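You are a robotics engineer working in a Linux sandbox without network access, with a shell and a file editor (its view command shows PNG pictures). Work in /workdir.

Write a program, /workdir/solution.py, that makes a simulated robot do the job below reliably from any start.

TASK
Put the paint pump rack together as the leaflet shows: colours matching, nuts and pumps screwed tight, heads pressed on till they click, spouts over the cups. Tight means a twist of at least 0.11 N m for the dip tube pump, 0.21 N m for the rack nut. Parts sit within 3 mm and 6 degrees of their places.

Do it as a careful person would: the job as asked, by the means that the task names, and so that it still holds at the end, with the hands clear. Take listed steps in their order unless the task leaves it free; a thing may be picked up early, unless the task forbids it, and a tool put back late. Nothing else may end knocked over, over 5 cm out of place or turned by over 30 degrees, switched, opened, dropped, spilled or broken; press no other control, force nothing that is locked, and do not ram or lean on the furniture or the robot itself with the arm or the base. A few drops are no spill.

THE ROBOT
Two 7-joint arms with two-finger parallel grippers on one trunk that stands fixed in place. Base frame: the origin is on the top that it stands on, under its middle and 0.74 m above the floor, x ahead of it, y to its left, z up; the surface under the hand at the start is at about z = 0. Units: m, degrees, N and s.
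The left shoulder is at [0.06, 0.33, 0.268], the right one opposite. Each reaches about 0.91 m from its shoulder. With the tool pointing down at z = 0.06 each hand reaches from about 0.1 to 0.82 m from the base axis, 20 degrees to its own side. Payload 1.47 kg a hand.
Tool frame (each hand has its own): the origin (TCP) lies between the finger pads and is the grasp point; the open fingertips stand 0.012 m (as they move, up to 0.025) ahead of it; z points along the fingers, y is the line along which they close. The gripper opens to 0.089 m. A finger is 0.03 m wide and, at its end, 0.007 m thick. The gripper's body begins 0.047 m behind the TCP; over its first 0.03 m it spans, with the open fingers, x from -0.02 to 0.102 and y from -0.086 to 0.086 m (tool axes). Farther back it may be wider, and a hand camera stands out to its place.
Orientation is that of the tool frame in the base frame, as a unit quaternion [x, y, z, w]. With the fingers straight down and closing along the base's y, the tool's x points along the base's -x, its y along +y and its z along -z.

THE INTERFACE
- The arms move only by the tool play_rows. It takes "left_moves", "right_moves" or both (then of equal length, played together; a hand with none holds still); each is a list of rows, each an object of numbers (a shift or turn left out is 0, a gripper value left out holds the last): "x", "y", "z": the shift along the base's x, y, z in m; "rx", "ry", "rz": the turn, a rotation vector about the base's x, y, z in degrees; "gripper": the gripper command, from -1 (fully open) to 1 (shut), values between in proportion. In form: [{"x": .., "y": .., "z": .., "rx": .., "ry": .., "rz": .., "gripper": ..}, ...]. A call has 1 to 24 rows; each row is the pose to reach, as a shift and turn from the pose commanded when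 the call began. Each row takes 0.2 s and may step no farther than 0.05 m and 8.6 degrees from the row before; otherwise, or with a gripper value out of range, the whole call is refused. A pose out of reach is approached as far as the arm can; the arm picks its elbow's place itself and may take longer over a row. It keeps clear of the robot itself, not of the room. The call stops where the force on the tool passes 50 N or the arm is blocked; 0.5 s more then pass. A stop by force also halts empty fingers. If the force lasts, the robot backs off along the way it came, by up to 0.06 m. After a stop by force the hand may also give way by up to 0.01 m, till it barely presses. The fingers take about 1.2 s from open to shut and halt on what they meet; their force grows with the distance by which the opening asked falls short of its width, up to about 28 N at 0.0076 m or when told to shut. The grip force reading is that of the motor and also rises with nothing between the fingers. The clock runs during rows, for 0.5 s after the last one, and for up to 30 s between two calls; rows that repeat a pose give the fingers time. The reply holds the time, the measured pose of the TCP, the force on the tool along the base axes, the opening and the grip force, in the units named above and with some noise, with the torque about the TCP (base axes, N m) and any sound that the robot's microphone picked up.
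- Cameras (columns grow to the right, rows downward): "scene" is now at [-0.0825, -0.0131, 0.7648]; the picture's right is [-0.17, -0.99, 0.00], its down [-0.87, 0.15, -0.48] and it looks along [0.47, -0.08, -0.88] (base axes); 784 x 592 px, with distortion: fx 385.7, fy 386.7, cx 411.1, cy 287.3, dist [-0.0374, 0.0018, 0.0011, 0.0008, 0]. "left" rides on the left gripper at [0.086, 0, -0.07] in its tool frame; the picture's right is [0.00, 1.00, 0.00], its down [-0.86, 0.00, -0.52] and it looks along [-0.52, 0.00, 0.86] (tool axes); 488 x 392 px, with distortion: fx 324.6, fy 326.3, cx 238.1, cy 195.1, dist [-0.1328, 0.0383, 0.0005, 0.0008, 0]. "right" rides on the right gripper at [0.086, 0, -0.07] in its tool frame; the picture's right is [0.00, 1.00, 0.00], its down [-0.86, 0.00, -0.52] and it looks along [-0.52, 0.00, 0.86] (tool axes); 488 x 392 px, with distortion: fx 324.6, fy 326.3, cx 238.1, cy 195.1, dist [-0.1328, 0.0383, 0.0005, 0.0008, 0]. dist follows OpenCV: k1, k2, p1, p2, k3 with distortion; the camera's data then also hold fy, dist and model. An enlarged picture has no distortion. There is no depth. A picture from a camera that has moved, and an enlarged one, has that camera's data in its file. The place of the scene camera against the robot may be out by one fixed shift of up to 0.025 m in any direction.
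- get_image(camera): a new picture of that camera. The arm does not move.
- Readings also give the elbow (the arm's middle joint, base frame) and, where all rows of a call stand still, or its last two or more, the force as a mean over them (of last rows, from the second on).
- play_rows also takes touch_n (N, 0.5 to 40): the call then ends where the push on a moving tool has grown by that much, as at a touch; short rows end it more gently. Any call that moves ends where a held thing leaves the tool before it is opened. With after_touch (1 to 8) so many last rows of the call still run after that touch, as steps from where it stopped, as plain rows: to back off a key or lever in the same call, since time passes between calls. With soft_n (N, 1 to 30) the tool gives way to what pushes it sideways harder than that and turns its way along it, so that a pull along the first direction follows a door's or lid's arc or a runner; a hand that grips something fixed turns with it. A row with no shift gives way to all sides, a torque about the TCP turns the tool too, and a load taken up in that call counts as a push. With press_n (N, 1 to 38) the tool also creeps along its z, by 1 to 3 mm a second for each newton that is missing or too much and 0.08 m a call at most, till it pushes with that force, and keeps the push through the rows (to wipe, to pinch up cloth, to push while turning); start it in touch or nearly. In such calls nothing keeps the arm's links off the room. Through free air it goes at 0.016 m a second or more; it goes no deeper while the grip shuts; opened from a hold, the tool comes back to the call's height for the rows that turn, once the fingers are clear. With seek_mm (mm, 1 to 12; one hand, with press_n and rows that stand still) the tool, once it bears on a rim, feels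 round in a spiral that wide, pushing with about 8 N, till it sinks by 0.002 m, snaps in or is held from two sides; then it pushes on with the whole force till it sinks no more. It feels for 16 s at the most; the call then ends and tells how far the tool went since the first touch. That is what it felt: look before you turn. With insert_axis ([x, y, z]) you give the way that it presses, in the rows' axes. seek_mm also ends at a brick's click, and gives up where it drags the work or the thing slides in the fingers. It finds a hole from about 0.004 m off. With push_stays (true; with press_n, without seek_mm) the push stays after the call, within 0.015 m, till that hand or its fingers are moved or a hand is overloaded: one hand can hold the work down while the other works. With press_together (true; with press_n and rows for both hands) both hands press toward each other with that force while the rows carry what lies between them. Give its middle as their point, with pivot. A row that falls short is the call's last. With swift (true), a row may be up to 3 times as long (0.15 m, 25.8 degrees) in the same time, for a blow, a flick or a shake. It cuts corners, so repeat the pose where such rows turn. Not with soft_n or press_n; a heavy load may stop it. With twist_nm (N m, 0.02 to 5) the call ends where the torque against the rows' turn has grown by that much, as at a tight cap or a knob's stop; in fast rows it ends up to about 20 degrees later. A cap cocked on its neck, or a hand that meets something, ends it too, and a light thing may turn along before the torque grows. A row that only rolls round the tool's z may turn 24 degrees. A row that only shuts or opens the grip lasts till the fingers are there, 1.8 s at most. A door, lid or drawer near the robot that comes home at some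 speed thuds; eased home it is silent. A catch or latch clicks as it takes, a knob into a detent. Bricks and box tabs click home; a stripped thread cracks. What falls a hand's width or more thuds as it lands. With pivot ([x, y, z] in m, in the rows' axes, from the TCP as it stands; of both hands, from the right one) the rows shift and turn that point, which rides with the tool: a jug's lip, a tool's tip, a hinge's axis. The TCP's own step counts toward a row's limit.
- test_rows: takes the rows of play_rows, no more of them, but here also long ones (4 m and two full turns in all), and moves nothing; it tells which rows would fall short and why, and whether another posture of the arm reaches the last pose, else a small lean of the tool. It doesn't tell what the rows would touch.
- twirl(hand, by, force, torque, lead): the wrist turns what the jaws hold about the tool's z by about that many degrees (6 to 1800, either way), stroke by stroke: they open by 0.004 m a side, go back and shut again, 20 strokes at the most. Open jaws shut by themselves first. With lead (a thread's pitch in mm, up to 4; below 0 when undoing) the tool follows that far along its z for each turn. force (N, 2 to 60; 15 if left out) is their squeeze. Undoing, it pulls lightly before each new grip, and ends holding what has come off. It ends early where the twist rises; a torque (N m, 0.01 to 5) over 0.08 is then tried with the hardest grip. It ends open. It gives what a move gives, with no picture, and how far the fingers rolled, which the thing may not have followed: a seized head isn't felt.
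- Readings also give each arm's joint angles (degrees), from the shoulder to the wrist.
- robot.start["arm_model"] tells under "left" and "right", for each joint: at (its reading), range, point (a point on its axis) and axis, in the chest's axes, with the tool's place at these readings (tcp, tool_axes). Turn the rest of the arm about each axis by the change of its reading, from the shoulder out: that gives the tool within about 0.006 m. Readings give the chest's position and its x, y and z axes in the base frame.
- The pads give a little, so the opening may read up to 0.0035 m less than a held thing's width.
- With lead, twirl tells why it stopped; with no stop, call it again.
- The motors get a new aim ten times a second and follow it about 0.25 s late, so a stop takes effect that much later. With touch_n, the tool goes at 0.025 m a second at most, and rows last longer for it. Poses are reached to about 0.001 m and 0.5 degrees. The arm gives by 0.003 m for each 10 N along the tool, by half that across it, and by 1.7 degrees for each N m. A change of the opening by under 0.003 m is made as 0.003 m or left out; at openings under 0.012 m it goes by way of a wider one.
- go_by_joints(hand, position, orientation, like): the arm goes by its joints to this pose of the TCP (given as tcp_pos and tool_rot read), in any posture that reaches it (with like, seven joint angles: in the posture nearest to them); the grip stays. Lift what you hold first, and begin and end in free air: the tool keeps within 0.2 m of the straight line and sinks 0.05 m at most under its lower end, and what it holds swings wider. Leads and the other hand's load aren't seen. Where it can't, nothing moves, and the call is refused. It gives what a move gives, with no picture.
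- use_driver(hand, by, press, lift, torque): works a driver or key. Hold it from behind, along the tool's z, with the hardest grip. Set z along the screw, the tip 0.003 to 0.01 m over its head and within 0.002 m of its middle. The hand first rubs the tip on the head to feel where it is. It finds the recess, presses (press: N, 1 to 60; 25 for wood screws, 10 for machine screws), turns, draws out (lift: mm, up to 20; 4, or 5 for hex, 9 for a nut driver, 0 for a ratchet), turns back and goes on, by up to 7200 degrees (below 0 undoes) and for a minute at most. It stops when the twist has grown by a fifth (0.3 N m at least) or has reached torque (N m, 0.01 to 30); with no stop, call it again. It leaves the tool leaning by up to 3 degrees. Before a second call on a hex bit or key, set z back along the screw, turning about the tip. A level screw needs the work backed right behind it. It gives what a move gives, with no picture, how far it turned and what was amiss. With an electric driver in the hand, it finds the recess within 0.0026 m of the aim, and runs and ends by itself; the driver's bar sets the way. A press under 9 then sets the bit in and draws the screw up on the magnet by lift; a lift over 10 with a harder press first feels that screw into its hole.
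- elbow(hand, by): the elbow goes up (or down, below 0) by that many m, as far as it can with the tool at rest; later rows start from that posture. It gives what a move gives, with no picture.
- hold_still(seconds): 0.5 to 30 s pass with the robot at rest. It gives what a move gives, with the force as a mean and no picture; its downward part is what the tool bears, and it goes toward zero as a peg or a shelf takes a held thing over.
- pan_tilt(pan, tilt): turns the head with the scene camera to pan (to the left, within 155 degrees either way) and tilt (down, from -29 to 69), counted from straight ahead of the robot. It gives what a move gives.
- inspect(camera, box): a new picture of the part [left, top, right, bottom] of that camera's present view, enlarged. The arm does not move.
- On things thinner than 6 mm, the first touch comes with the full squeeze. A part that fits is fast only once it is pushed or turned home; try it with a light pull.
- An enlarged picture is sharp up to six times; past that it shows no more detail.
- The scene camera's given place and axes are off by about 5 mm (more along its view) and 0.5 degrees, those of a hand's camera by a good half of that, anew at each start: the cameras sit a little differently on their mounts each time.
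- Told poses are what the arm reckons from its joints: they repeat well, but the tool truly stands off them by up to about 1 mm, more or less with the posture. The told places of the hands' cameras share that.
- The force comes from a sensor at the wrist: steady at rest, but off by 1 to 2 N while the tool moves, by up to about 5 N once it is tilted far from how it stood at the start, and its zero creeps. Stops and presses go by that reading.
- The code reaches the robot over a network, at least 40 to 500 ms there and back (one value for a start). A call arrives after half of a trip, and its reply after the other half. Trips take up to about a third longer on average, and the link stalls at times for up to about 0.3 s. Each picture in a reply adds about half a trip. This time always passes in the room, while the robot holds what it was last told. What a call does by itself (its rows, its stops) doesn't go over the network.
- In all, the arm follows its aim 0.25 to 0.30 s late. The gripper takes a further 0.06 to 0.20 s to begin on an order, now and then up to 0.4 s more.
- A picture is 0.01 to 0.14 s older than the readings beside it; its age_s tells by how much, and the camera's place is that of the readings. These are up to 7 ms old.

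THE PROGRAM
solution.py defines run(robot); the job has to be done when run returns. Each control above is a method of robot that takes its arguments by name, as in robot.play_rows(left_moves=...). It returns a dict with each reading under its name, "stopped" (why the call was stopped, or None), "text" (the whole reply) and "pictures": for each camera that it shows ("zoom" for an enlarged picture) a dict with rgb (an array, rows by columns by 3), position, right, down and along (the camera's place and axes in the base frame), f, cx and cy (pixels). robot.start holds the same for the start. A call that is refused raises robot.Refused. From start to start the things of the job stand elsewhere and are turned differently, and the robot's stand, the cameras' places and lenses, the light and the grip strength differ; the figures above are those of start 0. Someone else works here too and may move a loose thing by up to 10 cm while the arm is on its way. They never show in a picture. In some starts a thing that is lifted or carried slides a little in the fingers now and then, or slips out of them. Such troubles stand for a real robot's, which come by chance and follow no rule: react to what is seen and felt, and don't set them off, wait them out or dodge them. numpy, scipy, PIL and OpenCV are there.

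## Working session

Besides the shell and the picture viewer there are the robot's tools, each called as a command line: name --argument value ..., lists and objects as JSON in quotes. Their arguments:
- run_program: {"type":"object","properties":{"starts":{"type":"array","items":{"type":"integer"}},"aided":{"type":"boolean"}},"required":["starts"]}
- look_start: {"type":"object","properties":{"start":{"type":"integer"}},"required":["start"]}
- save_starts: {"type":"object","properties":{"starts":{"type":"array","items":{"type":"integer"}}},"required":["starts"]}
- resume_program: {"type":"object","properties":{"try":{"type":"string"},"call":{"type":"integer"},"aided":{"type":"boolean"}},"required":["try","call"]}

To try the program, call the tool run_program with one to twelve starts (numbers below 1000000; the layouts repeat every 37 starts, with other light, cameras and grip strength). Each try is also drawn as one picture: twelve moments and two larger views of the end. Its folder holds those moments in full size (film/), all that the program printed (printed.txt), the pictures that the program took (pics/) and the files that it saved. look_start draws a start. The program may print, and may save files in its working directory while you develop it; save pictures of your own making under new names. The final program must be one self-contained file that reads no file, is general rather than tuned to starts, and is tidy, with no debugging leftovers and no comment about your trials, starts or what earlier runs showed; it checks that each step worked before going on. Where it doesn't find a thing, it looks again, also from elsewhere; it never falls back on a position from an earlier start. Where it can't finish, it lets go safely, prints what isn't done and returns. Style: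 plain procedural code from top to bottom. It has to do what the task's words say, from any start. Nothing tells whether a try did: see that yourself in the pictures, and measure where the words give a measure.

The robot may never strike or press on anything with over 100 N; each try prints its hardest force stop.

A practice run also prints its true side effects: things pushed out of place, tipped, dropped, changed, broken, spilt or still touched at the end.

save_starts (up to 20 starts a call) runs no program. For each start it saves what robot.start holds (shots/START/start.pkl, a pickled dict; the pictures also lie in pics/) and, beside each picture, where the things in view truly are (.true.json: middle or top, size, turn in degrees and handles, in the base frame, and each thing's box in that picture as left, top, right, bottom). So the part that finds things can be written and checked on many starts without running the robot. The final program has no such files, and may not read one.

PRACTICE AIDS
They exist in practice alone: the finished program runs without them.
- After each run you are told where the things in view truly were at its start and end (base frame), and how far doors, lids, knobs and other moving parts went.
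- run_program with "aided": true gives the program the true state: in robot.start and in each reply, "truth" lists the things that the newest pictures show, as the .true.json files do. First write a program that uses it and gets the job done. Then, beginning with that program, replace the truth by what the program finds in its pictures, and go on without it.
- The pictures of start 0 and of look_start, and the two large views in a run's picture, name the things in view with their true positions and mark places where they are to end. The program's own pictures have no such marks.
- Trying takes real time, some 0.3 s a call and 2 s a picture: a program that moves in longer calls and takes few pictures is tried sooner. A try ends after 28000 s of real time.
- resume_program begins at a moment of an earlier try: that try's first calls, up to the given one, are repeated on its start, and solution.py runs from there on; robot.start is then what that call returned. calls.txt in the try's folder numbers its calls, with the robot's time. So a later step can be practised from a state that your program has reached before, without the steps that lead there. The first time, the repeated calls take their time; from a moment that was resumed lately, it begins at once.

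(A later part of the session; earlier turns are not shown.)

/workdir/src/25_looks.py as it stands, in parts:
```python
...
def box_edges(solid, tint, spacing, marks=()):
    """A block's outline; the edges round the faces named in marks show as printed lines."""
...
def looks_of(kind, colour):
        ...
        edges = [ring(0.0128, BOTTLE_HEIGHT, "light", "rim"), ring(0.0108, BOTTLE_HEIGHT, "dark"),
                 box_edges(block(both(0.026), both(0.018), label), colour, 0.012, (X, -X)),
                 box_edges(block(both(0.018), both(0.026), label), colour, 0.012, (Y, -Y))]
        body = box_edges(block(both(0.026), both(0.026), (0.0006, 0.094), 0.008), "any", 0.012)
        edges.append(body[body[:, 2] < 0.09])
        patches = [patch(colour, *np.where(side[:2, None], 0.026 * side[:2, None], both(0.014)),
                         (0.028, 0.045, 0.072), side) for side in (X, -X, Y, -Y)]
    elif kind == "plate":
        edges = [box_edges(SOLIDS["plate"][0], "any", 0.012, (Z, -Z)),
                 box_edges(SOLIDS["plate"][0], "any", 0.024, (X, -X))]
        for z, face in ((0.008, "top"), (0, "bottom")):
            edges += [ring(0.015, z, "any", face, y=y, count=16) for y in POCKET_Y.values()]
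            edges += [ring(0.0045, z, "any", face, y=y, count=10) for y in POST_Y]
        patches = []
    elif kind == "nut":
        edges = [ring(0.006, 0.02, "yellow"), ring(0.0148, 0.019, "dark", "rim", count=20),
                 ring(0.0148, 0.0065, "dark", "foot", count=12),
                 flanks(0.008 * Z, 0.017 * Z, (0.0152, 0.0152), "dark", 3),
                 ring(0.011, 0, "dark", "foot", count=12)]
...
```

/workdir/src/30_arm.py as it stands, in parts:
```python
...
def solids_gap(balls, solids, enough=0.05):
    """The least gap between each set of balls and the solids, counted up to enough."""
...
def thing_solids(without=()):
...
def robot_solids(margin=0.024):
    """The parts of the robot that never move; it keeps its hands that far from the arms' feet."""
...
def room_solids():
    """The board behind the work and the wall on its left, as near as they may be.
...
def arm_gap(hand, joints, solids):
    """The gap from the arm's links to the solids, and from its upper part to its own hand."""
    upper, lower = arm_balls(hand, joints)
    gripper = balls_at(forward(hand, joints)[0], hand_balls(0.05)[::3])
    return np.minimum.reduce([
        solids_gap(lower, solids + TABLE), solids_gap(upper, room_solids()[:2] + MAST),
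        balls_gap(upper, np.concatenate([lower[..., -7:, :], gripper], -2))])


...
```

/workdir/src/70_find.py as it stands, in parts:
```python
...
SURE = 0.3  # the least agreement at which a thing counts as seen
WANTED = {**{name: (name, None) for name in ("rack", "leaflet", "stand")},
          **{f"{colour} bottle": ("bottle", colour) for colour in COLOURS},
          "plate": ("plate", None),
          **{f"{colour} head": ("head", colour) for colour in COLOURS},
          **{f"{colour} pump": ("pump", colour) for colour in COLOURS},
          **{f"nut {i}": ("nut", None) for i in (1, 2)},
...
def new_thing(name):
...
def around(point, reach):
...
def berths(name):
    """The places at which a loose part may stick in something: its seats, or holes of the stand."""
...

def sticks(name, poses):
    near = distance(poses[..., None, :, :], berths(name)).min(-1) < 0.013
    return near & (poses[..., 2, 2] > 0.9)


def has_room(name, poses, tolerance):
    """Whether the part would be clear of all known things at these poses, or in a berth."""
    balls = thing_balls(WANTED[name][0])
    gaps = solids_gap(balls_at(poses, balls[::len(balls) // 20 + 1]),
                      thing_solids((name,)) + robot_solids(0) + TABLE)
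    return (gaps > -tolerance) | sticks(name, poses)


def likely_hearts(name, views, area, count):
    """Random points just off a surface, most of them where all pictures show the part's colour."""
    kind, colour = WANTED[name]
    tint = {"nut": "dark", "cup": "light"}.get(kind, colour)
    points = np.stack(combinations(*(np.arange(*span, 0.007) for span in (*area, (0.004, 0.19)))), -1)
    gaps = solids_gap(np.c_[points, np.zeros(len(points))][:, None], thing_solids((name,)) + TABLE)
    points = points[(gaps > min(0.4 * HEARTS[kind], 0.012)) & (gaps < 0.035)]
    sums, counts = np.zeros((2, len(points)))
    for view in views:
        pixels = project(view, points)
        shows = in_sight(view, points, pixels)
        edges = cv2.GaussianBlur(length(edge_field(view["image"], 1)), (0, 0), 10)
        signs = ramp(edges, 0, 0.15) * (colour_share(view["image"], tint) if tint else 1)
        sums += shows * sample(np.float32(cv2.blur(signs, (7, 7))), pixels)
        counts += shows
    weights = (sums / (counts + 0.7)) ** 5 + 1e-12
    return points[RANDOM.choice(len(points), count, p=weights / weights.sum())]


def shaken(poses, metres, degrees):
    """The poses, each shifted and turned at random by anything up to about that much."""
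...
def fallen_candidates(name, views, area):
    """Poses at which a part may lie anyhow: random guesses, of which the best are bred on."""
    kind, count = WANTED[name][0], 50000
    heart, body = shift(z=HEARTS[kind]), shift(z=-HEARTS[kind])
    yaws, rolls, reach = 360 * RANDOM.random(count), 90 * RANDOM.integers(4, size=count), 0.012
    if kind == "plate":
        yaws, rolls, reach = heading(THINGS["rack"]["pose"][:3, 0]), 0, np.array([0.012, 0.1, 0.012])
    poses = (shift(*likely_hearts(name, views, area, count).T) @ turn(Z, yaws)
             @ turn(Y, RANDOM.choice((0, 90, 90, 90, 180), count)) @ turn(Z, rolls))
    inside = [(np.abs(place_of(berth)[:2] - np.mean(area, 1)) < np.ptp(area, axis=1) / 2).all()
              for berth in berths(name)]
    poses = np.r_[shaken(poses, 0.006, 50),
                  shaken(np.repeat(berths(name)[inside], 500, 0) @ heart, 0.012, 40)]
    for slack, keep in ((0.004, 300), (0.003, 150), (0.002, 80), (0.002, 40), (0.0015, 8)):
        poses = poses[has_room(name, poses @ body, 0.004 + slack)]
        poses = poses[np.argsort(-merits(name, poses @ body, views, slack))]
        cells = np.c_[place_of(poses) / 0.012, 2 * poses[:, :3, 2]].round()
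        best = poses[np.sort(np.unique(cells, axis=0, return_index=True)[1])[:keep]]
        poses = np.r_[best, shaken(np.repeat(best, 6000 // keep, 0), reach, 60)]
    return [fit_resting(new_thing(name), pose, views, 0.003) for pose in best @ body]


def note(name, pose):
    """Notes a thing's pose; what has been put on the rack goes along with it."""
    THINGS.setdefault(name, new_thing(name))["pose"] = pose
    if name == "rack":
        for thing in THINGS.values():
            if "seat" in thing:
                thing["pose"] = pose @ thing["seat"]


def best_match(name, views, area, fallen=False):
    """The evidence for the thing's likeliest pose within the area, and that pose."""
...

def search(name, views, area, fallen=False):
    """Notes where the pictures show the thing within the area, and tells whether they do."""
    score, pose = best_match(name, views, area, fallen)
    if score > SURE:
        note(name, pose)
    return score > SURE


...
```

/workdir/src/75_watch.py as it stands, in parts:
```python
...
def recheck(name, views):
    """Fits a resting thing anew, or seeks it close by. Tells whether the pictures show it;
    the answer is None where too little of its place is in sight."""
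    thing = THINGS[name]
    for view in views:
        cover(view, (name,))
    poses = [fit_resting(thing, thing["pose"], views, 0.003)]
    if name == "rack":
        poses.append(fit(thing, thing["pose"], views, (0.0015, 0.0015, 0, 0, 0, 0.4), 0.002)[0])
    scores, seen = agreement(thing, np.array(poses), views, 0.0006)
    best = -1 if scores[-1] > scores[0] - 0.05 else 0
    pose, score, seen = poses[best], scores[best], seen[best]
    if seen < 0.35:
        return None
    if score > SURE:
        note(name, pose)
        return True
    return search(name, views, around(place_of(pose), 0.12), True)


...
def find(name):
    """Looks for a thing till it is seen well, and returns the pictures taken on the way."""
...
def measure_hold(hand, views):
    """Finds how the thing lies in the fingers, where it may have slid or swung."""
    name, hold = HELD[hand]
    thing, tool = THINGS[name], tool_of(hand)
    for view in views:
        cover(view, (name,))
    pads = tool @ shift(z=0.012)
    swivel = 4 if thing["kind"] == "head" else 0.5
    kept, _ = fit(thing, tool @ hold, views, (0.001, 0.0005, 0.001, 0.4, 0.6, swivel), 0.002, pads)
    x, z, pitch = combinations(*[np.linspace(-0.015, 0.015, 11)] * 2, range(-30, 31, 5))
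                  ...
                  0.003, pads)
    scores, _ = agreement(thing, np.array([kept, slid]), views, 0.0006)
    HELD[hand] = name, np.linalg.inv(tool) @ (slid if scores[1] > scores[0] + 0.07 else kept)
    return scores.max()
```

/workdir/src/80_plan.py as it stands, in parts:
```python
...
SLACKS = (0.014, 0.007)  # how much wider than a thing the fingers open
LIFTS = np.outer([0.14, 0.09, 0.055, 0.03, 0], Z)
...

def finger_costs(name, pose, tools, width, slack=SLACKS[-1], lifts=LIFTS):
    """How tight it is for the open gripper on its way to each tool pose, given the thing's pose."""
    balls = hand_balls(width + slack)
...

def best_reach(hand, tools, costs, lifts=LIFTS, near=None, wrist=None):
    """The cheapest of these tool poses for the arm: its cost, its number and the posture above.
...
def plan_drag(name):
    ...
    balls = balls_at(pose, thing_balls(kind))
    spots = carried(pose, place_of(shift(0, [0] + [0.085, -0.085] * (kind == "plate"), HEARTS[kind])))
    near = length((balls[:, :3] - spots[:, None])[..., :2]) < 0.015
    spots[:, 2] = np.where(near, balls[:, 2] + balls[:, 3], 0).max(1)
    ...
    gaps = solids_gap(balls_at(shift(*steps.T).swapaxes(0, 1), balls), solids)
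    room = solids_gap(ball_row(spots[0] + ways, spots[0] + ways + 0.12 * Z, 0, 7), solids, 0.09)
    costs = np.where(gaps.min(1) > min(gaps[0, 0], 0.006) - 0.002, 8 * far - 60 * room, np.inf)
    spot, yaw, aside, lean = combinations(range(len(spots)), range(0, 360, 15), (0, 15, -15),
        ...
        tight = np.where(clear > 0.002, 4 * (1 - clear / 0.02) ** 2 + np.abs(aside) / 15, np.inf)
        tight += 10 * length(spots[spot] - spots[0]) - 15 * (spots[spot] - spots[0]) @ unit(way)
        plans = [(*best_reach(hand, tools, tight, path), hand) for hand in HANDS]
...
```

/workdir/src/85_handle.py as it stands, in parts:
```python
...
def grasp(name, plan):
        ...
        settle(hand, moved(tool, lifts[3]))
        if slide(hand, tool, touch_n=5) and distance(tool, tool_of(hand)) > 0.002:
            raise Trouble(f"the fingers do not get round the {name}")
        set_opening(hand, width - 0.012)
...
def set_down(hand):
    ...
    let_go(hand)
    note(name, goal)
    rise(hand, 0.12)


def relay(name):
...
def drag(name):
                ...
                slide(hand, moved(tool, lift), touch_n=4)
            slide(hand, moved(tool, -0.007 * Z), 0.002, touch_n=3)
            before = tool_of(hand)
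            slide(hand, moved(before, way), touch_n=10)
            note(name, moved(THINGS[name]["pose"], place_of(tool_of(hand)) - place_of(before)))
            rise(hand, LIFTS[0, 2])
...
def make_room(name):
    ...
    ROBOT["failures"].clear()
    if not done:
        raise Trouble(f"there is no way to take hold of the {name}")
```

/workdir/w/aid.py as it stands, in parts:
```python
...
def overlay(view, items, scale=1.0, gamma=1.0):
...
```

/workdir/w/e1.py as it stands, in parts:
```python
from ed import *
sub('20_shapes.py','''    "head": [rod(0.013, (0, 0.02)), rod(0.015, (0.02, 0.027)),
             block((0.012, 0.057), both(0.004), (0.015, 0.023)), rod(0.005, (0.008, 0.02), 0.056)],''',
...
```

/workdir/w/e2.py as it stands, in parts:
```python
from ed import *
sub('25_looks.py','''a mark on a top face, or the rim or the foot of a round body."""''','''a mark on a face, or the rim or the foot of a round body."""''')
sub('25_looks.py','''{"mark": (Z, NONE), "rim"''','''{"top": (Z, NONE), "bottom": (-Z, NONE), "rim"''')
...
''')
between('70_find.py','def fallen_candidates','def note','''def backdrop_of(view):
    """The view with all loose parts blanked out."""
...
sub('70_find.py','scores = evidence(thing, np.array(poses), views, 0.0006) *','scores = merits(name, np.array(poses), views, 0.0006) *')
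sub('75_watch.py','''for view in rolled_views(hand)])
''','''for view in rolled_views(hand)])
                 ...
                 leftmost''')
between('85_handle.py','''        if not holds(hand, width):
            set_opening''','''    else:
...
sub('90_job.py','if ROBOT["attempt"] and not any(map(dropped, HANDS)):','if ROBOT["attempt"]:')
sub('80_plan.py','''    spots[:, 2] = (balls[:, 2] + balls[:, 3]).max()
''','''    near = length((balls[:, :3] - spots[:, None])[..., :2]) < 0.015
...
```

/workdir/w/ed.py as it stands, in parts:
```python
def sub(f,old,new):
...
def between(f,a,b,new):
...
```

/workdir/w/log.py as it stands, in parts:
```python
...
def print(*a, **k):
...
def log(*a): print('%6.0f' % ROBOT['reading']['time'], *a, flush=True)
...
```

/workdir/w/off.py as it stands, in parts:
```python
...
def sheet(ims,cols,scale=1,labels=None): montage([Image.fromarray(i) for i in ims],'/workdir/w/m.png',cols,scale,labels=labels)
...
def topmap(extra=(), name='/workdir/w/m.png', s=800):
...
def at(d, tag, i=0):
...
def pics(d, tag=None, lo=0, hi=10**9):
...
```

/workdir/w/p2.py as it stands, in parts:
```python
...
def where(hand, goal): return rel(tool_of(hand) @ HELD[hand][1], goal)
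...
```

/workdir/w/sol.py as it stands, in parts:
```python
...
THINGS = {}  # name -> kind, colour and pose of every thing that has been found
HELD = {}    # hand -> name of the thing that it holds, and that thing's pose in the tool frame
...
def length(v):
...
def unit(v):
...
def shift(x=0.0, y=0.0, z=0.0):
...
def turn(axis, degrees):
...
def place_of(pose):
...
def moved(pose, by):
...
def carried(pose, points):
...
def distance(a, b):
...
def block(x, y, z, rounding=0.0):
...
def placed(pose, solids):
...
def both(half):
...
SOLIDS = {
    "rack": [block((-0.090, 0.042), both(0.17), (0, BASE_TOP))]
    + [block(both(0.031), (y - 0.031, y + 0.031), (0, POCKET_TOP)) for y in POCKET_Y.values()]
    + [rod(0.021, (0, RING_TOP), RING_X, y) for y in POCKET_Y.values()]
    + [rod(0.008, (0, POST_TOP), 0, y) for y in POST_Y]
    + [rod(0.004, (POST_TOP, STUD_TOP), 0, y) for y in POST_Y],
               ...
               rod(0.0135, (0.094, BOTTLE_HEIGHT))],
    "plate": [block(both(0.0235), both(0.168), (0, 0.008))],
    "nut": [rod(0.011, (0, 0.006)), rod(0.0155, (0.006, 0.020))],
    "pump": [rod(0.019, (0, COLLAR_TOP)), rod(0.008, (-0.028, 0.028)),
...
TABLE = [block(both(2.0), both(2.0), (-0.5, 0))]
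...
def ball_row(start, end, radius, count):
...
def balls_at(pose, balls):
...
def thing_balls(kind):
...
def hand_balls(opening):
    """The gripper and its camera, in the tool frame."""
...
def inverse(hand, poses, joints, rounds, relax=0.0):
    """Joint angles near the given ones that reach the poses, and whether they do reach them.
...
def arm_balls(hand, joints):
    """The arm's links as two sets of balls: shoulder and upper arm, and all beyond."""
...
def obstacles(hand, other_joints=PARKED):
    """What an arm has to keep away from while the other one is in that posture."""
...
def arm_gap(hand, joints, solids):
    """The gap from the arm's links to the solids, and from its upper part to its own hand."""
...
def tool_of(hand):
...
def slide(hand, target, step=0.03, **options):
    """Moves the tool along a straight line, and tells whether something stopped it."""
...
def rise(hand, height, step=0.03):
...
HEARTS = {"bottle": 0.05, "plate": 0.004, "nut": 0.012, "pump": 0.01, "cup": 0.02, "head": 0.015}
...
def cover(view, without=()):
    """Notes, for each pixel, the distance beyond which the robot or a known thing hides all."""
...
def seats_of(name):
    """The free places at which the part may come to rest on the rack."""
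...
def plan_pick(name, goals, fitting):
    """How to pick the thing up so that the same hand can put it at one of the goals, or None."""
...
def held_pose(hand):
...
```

```bash
cd /workdir; grep -A8 "plan blue pump relay" runs/038_start1015/log.txt | cut -c1-170; grep -B8 -A8 "leant on something, up to 6" runs/038_start1012/log.txt | cut -c1-170; awk '$2>480 && $2<512' runs/038_start1012/calls.txt | tr '\n' ';'; ls runs/038_start1012/*.pkl | tr '\n' ' '; grep -h "dropped" runs/034*/printed.txt | head -3; cat > w/t5.py <<'EOF'
from off import *
at('038_start1012','yellow_bottle',1)
p=plan_pick('yellow bottle',seats_of('yellow bottle'),True); print(p)
tool=THINGS['yellow bottle']['pose']@p['grip']; print(tool)
j=p['joints'][None]
for l in p['lifts']:
    j,_=inverse(p['hand'],moved(tool,l)[None],j,6); u,lo=arm_balls(p['hand'],j); print(j.round(0),(lo[0,:,2]-lo[0,:,3]).min().round(3),arm_gap(p['hand'],j,obstacles(p['hand'])).round(3))
topmap([lo[0],u[0],balls_at(tool,hand_balls(0.06))])
EOF
cd w; python3 t5.py
```

```text
   948  plan blue pump relay z 0.019 tilt 90 ('left', 4.3, 0.014, 0.016, 'lean', 90, 'way', [0.0, 0.0, 0.03]) cpu 2.8
   975   set_down blue pump
   980   hold 0.20 ([10.0, -2.9, -12.4], [5.7, 21.8, 0.1]) w 0.016
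   980   recheck rack None ([0.0, -0.0, 0.0], [-0.0, 0.0, 0.0])
plate: the blue pump cannot be put there as it is held
CP recover 517 t 979.6 real 974
   984   set_down blue pump
plate: the blue pump cannot be put there as it is held
CP recover 518 t 984.4 real 977
   448    match cup 2 7 0.40 ([0.252, 0.415, 0.091], 104)
   448   recheck cup 2 True ([72.4, 63.4, 90.8], [53.5, 102.8, -72.7])
   448    match cup 3 7 0.31 ([0.71, 0.322, 0.02], 68)
   448   recheck cup 3 True ([137.8, -133.5, 20.3], [-74.7, 61.1, 141.3])
CP yellow_bottle 244 t 447.9 real 545
   448  plan yellow bottle  ('left', 7.1, 0.014, 0.052, 'lean', 24, 'way', [0.0, 0.0, 0.03]) cpu 0.2
   488   recheck yellow bottle True ([-2.3, 1.4, -0.0], [-1.6, 1.2, -0.3])
   488   recheck plate True ([-0.9, 2.2, 0.0], [0.0, -0.0, -0.0])
   499   ! play_rows the left forearm leant on something, up to 6 N
   500   ! play_rows the left forearm leant on something, up to 19 N
   501   ! play_rows the left forearm leant on something, up to 11 N
REFUSED go_by_joints it found no way there; nothing moved
REFUSED go_by_joints it found no way there; nothing moved
REFUSED go_by_joints it found no way there; nothing moved
   515   hold 0.62 ([0.2, 2.1, -1.2], [1.7, -0.4, 0.2]) w 0.0519
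   521   hold 0.74 ([0.6, -0.2, -0.2], [0.2, -0.6, 0.6]) w 0.0519
   526   is_down True [0.4, -0.3, 2.4] F [0.2, 0.6, 0.3] w 0.0519 
245 480.3 s go_by_joints;246 482.4 s go_by_joints;247 485.4 s go_by_joints;248 486.7 s go_by_joints;249 488.1 s play_rows;250 488.2 s get_image;251 488.3 s inspect;252 492.6 s play_rows;253 494.2 s play_rows;254 494.3 s inspect;255 494.4 s inspect;256 495.3 s play_rows;257 496.1 s play_rows;258 496.9 s play_rows;259 498.8 s play_rows;260 500.2 s play_rows;261 501.2 s play_rows;262 502.2 s play_rows;263 503.4 s play_rows;264 504.8 s play_rows;265 506.9 s go_by_joints;266 508.1 s go_by_joints;267 510.0 s go_by_joints;runs/038_start1012/pics.pkl runs/038_start1012/state_blue_bottle_283.pkl runs/038_start1012/state_blue_bottle_335.pkl runs/038_start1012/state_end_1571.pkl runs/038_start1012/state_plate_1392.pkl runs/038_start1012/state_plate_1567.pkl runs/038_start1012/state_plate_1568.pkl runs/038_start1012/state_plate_398.pkl runs/038_start1012/state_plate_444.pkl runs/038_start1012/state_recover_102.pkl runs/038_start1012/state_recover_1364.pkl runs/038_start1012/state_recover_1413.pkl runs/038_start1012/state_recover_1567.pkl runs/038_start1012/state_recover_1568.pkl runs/038_start1012/state_recover_216.pkl runs/038_start1012/state_recover_307.pkl runs/038_start1012/state_recover_422.pkl runs/038_start1012/state_red_bottle_127.pkl runs/038_start1012/state_red_bottle_77.pkl runs/038_start1012/state_survey_77.pkl runs/038_start1012/state_yellow_bottle_192.pkl runs/038_start1012/state_yellow_bottle_244.pkl {'cost': np.float64(7.094699476321313), 'hand': 'left', 'joints': array([   1.6704,   21.7822,   -4.4893,  148.1073, -105.4361,  -70.8288,    9.6063]), 'lifts': array([[0.   , 0.   , 0.14 ],
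       [0.   , 0.   , 0.09 ],
       [0.   , 0.   , 0.055],
       [0.   , 0.   , 0.03 ],
       [0.   , 0.   , 0.   ]]), 'grip': array([[-0.    , -1.    ,  0.    , -0.    ],
       [-0.9135,  0.    ,  0.4067, -0.0034],
       [-0.4067,  0.    , -0.9135,  0.0896],
       [ 0.    ,  0.    ,  0.    ,  1.    ]]), 'width': 0.052, 'slack': 0.014}
[[-0.0742 -0.9859 -0.1502  0.2988]
 [-0.3869  0.1673 -0.9068  0.0941]
 [ 0.9191 -0.0092 -0.3938  0.0289]
 [ 0.      0.      0.      1.    ]]
[[   2.   22.   -4.  148. -105.  -71.   10.]] 0.154 [0.05]
[[   1.   32.   -4.  147. -102.  -69.   -1.]] 0.103 [0.047]
[[   0.   40.   -3.  146. -100.  -68.   -7.]] 0.067 [0.024]
[[ -0.  45.  -3. 144. -98. -67. -11.]] 0.039 [0.015]
[[ -1.  52.  -3. 141. -97. -67. -14.]] 0.007 [0.007]
```

View /workdir/w/m.png

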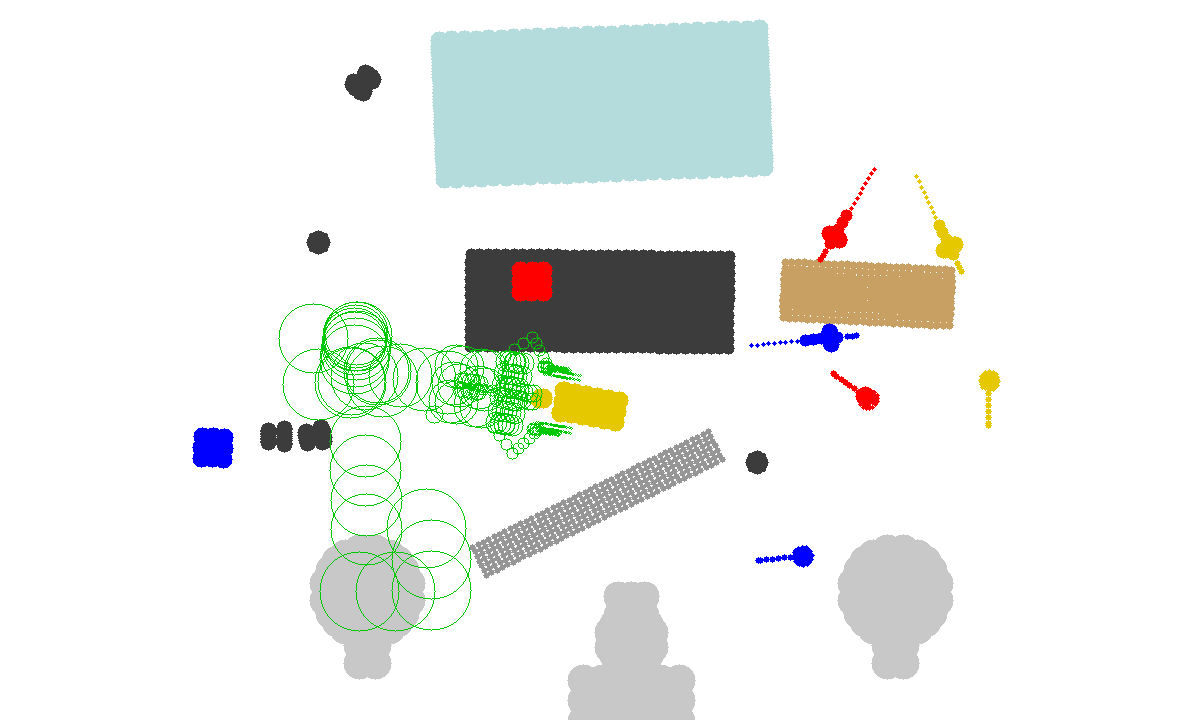

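```bash
cd /workdir; python3 - <<'EOF'
import glob,re,collections,numpy as np
S=collections.defaultdict(list)
for f in glob.glob('runs/03[0148]_*/log.txt'):
    part=''
    for l in open(f):
        if l.startswith('CP'): part=re.sub(r'red_|yellow_|blue_|_\d','',l.split()[1])
        if ' hold ' in l:
            n=[float(x) for x in re.findall(r'-?\d+\.\d+',l)]
            if len(n)<7: continue
            S[part].append(n[0])
            if max(map(abs,n[1:7]))>3.5: print(f[5:-8],part,l.strip()[:90])
for k,v in S.items(): print(k,len(v),np.percentile(v,[0,5,25,50]).round(2))
EOF
cd w; cat > t5.py <<'EOF'
from off import *
at('038_start1015','recover',4); print(HELD.keys())
V=pics('038_start1015',lo=514,hi=517); print([v['n'] for v in V])
for v in V: cover(v,('blue pump',))
sheet([overlay(v,[(THINGS['blue pump'],held_pose('left'))],600/v['rgb'].shape[1]) for v in V],2,1)
EOF
python3 t5.py
```

```text
038_start1012 bottle 657   hold 0.29 ([3.1, 0.3, -0.9], [0.1, -6.1, -0.2]) w 0.0524
031_start20 head 1708   hold 0.61 ([-2.5, -0.3, 0.6], [0.2, 4.4, 1.0]) w 0.0288
031_start16 nut 831   hold 0.83 ([4.1, 2.0, -1.3], [0.6, -1.3, -0.0]) w 0.03
038_start1013 bottle 776   hold 0.70 ([-0.7, -10.0, -12.6], [-2.8, 0.6, -0.5]) w 0.052
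038_start1015 bottle 897   hold 0.41 ([-4.8, 0.0, 2.2], [-0.0, 0.6, 0.1]) w 0.0521
038_start1015 plate 980   hold 0.20 ([10.0, -2.9, -12.4], [5.7, 21.8, 0.1]) w 0.016
031_start32 head 1373   hold 0.59 ([-0.7, -0.3, -0.1], [-3.8, 6.3, -3.6]) w 0.0289
031_start29 bottle 372   hold 0.55 ([-0.8, -2.2, -4.5], [0.1, 0.2, 0.4]) w 0.0521
bottle 106 [0.29 0.46 0.57 0.64]
plate 31 [0.07 0.22 0.34 0.45]
nut 30 [0.63 0.67 0.75 0.78]
pump 63 [0.36 0.4  0.47 0.51]
cup 42 [0.56 0.62 0.65 0.69]
head 45 [0.55 0.57 0.63 0.67]
drop_plate 1 [0.6 0.6 0.6 0.6]
drop_cup 9 [0.05 0.24 0.58 0.61]
drop_nut 1 [0.76 0.76 0.76 0.76]
drop_pump 1 [0.51 0.51 0.51 0.51]
dict_keys(['left'])
[516, 517]
```

View /workdir/w/m.png

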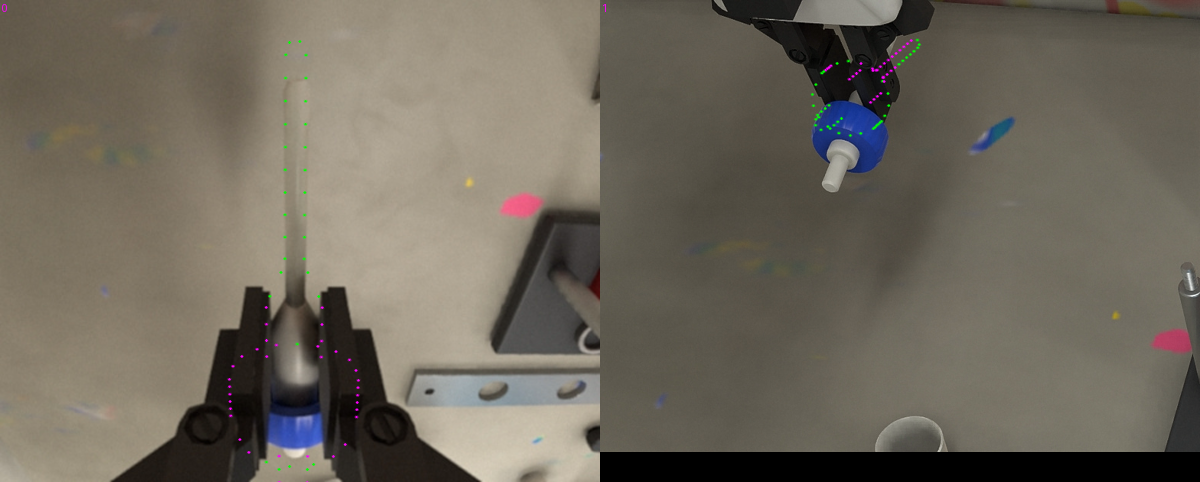

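```bash
cd /workdir/w; cat > e3.py <<'EOF'
from ed import *
sub('20_shapes.py','''    "plate": [block(both(0.0235), both(0.168), (0, 0.008))],
''','''    "plate": [solid for side in (1, -1) for solid in (
        block((0.015 * side, 0.0235 * side), both(0.168), (0, 0.008)),
        block(both(0.015), (0.015 * side, 0.07 * side), (0, 0.008)),
        block(both(0.015), (0.1 * side, 0.143 * side), (0, 0.008)))],
''')
sub('25_looks.py','''        edges = [box_edges(SOLIDS["plate"][0], "any", 0.012, (Z, -Z)),
                 box_edges(SOLIDS["plate"][0], "any", 0.024, (X, -X))]
''','''        slab = block(both(0.0235), both(0.168), (0, 0.008))
        edges = [box_edges(slab, "any", 0.012, (Z, -Z)), box_edges(slab, "any", 0.024, (X, -X))]
''')
sub('30_arm.py','solids_gap(lower, solids + TABLE), solids_gap','solids_gap(lower, solids + placed(shift(z=0.018), TABLE)),\n        solids_gap')
between('70_find.py','def sticks','def likely_hearts','''def sticks(name, poses):
    near = distance(poses[..., None, :, :], berths(name)).min(-1) < 0.014
    return near & (poses[..., 2, 2] > 0.8)


def may_rest(name, poses, tolerance):
    """Whether the part would lie on something without cutting into it, or stick in a berth."""
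    balls = thing_balls(WANTED[name][0])
    balls = balls[np.linspace(0, len(balls) - 1, 20).astype(int)]
    gaps, lower = (solids_gap(balls_at(moved(poses, -depth * Z), balls),
                              thing_solids((name,)) + robot_solids(0) + TABLE) for depth in (0, 0.02))
    return (gaps > -tolerance) & (lower < np.minimum(gaps, 0) - 0.001) | sticks(name, poses)


''')
sub('70_find.py','has_room(','may_rest(')
sub('70_find.py','''    THINGS.setdefault(name, new_thing(name))["pose"] = pose
''','''    if name == "plate" and pose[2, 2] < 0:
        pose = pose @ shift(z=0.008) @ turn(Y, 180)
    THINGS.setdefault(name, new_thing(name))["pose"] = pose
''')
sub('70_find.py','''    inside = [(np.abs(place_of(berth)[:2] - np.mean(area, 1)) < np.ptp(area, axis=1) / 2).all()
              for berth in berths(name)]
    poses = np.r_[shaken(poses, 0.006, 50),
                  shaken(np.repeat(berths(name)[inside], 500, 0) @ heart, 0.012, 40)]
''','''    poses = np.r_[shaken(poses, 0.006, 50), shaken(np.repeat(berths(name), 1000, 0) @ heart, 0.02, 50)]
''')
sub('70_find.py','''        poses = poses[may_rest(name, poses @ body, 0.004 + slack)]
''','''        inside = np.abs(place_of(poses)[:, :2] - np.mean(area, 1)) < np.ptp(area, axis=1) / 2
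        poses = poses[inside.all(1) & may_rest(name, poses @ body, 0.004 + slack)]
        if not len(poses):
            return []
''')
sub('70_find.py','''def search(name, views, area, fallen=False):
    """Notes where the pictures show the thing within the area, and tells whether they do."""
    score, pose = best_match(name, views, area, fallen)
    if score > SURE:
        note(name, pose)
    return score > SURE
''','''def search(name, views, area, fallen=False, least=SURE):
    """Notes where the pictures show the thing within the area, and tells whether they do."""
    score, pose = best_match(name, views, area, fallen)
    if score > least:
        note(name, pose)
    return score > least
''')
sub('75_watch.py','around(place_of(pose), 0.12), True)','around(place_of(pose), 0.12), True, 1.5 * SURE)')
sub('75_watch.py','''    HELD[hand] = name, np.linalg.inv(tool) @ (slid if scores[1] > scores[0] + 0.07 else kept)
    return scores.max()
''','''    has_slid = scores[1] > max(scores[0] + 0.07, 0.85 * SURE)
    HELD[hand] = name, np.linalg.inv(tool) @ (slid if has_slid else kept)
    return scores.max()
''')
between('80_plan.py','def finger_costs','def best_reach','''def backed(tools):
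    """Where the line of closing slants, the fingers first come and go along their length."""
    return tools @ shift(z=-0.02 * np.abs(tools[..., 2, 1]))


def finger_costs(name, pose, tools, width, slack=SLACKS[-1], lifts=LIFTS):
    """How tight it is for the open gripper on its way to each tool pose, given the thing's pose."""
    balls, own = hand_balls(width + slack), placed(pose, SOLIDS[THINGS[name]["kind"]])
    solids = thing_solids((name,)) + robot_solids() + room_solids()
    gaps, overlaps = np.where(tools[..., 2, 2] < 0.1, 0.02, 0), np.zeros(tools.shape[:-2])
    start, above = backed(tools), moved(tools, lifts[3])
    sweep = [tools, start, (2 * start + above) / 3, (start + 2 * above) / 3, above]
    for i, stage in enumerate(sweep + [moved(tools, lift) for lift in lifts[2::-1]]):
        free = gaps > 0.002
        if not free.any():
            break
        swept = balls_at(stage[free], balls)
        if i == 0:
            shut = balls_at(stage[free], hand_balls(width + 0.003))
            overlaps[free] = np.minimum(solids_gap(shut, own, 0.002), 0)
        if i < 6:
            clear = solids_gap(swept, own, 0.002) > overlaps[free]
            gaps[free] *= clear & (swept[..., 2] - swept[..., 3] > 0.001).all(-1)
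        if name not in [held for held, _ in HELD.values()]:
            gaps *= overlaps == 0
        gaps[free] = np.minimum(gaps[free], solids_gap(swept, solids, 0.02))
    return np.where(gaps > 0.002, 4 * (1 - gaps / 0.02) ** 2 + 6 * np.abs(tools[..., 2, 1]), np.inf)


''')
sub('80_plan.py','''    spots = carried(pose, place_of(shift(0, [0] + [0.085, -0.085] * (kind == "plate"), HEARTS[kind])))
''','''    spots = (0.042, -0.042, 0.12, -0.12) if kind == "plate" else [0]
    spots = place_of(pose @ shift(0, spots, HEARTS[kind]))
''')
sub('80_plan.py','''    room = solids_gap(ball_row(spots[0] + ways, spots[0] + ways + 0.12 * Z, 0, 7), solids, 0.09)
''','''    middle = spots.mean(0)
    room = solids_gap(ball_row(middle + ways, middle + ways + 0.12 * Z, 0, 7), solids, 0.09)
''')
sub('80_plan.py','10 * length(spots[spot] - spots[0]) - 15 * (spots[spot] - spots[0]) @ unit(way)','20 * length(spots[spot] - middle) - 25 * (spots[spot] - middle) @ unit(way)')
sub('85_handle.py','''        if slide(hand, tool, touch_n=5) and distance(tool, tool_of(hand)) > 0.002:
''','''        stopped = any(slide(hand, stage, touch_n=5) for stage in (backed(tool), tool))
        if stopped and distance(tool, tool_of(hand)) > 0.002:
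''')
sub('85_handle.py','''    note(name, goal)
    rise(hand, 0.12)
''','''    note(name, goal)
    slide(hand, backed(tool_of(hand)))
    rise(hand, 0.12)
''')
sub('85_handle.py','''            slide(hand, moved(tool, -0.007 * Z), 0.002, touch_n=3)
            before = tool_of(hand)
            slide(hand, moved(before, way), touch_n=10)
''','''            slide(hand, moved(tool, -0.02 * Z), 0.002, touch_n=3)
            before = tool_of(hand)
            slide(hand, moved(before, way), 0.008, press_n=4, insert_axis=[0, 0, -1])
''')
sub('85_handle.py','''    if not done:
''','''    if not done:
        find(name)
''')
EOF
python3 e3.py; python3 build.py aid.py log.py r1.py
```

```text
2400 lines
```

resume_program --try "031_start21" --call 218

```text
start 21: the program ran to its end; ended at 546 s after 75 calls; force stops 0; side effects: none; picture: runs/039_start21/film.png
truly, at the start (base frame, m): pump rack base middle [0.396, 0.256, 0.066], turned 90.0 degrees; square bottle middle [0.176, 0.622, 0.061], turned 17.0 degrees; drip cup middle [0.406, 0.507, 0.02], turned 6.0 degrees; square bottle middle [0.168, 0.429, 0.061], turned 43.0 degrees; drip cup middle [0.339, 0.713, 0.02], turned 64.0 degrees; square bottle middle [0.523, 0.571, 0.061], turned -110.0 degrees; drip cup middle [0.294, 0.512, 0.02], turned 6.0 degrees; neck plate middle [0.265, 0.264, 0.004], turned -88.0 degrees; dip tube pump middle [0.161, 0.032, 0.019], turned 12.0 degrees; pump head middle [0.218, -0.16, 0.014], turned -87.0 degrees; dip tube pump middle [0.216, -0.052, 0.015], turned -142.0 degrees; pump head middle [0.352, -0.111, 0.014], turned 152.0 degrees; dip tube pump middle [0.559, -0.015, 0.019], turned -169.0 degrees; pump head middle [0.434, -0.225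, 0.014], turned -81.0 degrees; rack nut middle [0.061, 0.496, 0.01], turned -95.0 degrees; rack nut middle [0.18, 0.193, 0.01], turned 100.0 degrees
truly, at the end (base frame, m): pump rack base middle [0.396, 0.256, 0.066], turned 90.0 degrees; square bottle middle [0.372, 0.171, 0.078], turned 180.0 degrees; drip cup middle [0.406, 0.507, 0.02], turned 6.0 degrees; square bottle middle [0.373, 0.256, 0.078], turned 90.0 degrees; drip cup middle [0.339, 0.713, 0.02], turned 64.0 degrees; square bottle middle [0.373, 0.342, 0.078], turned -91.0 degrees; drip cup middle [0.294, 0.512, 0.02], turned 6.0 degrees; neck plate middle [0.373, 0.256, 0.118], turned -90.0 degrees; dip tube pump middle [0.161, 0.032, 0.019], turned 12.0 degrees; pump head middle [0.218, -0.16, 0.014], turned -87.0 degrees; dip tube pump middle [0.216, -0.052, 0.015], turned -142.0 degrees; pump head middle [0.352, -0.111, 0.014], turned 152.0 degrees; dip tube pump middle [0.559, -0.015, 0.019], turned -169.0 degrees; pump head middle [0.434, -0.225, 0.014], turned -81.0 degrees; rack nut middle [0.061, 0.496, 0.01], turned -95.0 degrees; rack nut middle [0.18, 0.193, 0.01], turned 100.0 degrees
```

```bash
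cd /workdir; ls; ls src w; wc -l src/*.py; tail -60 runs/039_start21/log.txt | cut -c1-220
```

```text
pics
runs
shots
solution.py
src
start0
w
src:
10_head.py
20_shapes.py
25_looks.py
30_arm.py
40_motion.py
50_camera.py
60_see.py
70_find.py
75_watch.py
80_plan.py
85_handle.py
90_job.py

w:
__pycache__
aid.py
bias.py
brief.sh
build.py
cams0.pkl
cams1.pkl
dev.py
dr.py
drops.py
drops2.py
e1.py
e2.py
e3.py
ed.py
fallen_8.bak
fallen_8.pkl
fallen_9.bak
fallen_9.pkl
geo.py
log.py
m.png
m2.png
meas0.pkl
montage.py
o1.txt
o2.txt
off.py
p1.py
p2.py
p3.py
p4.py
r1.py
sheet.py
sol.py
stack.py
story.sh
t.py
t1.py
t2.py
t3.py
t4.py
t5.py
t6.py
t7.py
t8.py
top0.png
top1.png
top2.png
top3.png
   114 src/10_head.py
   129 src/20_shapes.py
   148 src/25_looks.py
   198 src/30_arm.py
   143 src/40_motion.py
   118 src/50_camera.py
   287 src/60_see.py
   187 src/70_find.py
   154 src/75_watch.py
   218 src/80_plan.py
   163 src/85_handle.py
   348 src/90_job.py
  2207 total
CP plate 218 t 389.6 real 2
   390  plan plate  None cpu 0.2
   390  plan plate relay z 0.000 tilt 0 None cpu 0.9
   390  plan plate relay z 0.018 tilt 0 None cpu 0.9
   390  drag plate ('right', array([-0.069,  0.04 ,  0.   ]))
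   417   find plate
   452    match plate 4 0.85 ([0.24, 0.338, -0.0], 0)
   482    match plate 3 0.83 ([0.239, 0.338, -0.0], 0)
   482   found plate [ 0.239  0.338 -0.   ] [0. 0. 1.]
   482  plan plate  ('right', 3.1, 0.014, 0.047, 'lean', 0, 'way', [0.0, 0.0, 0.03]) cpu 0.2
   528   hold 0.27 ([0.2, -0.1, -0.8], [-0.2, -0.0, 0.1]) w 0.0468
   534   hold 0.33 ([0.1, 0.0, -0.0], [0.2, 0.0, -0.0]) w 0.0468
   542   is_down True [0.6, 0.9, -0.1] F [-0.3, -0.6, -2.2] w 0.0468 
   545   seat plate ([0.3, -0.2, 0.3], [0.0, -0.3, -0.0]) score 0.44 seen 2.20
CP end 293 t 544.9 real 133
```

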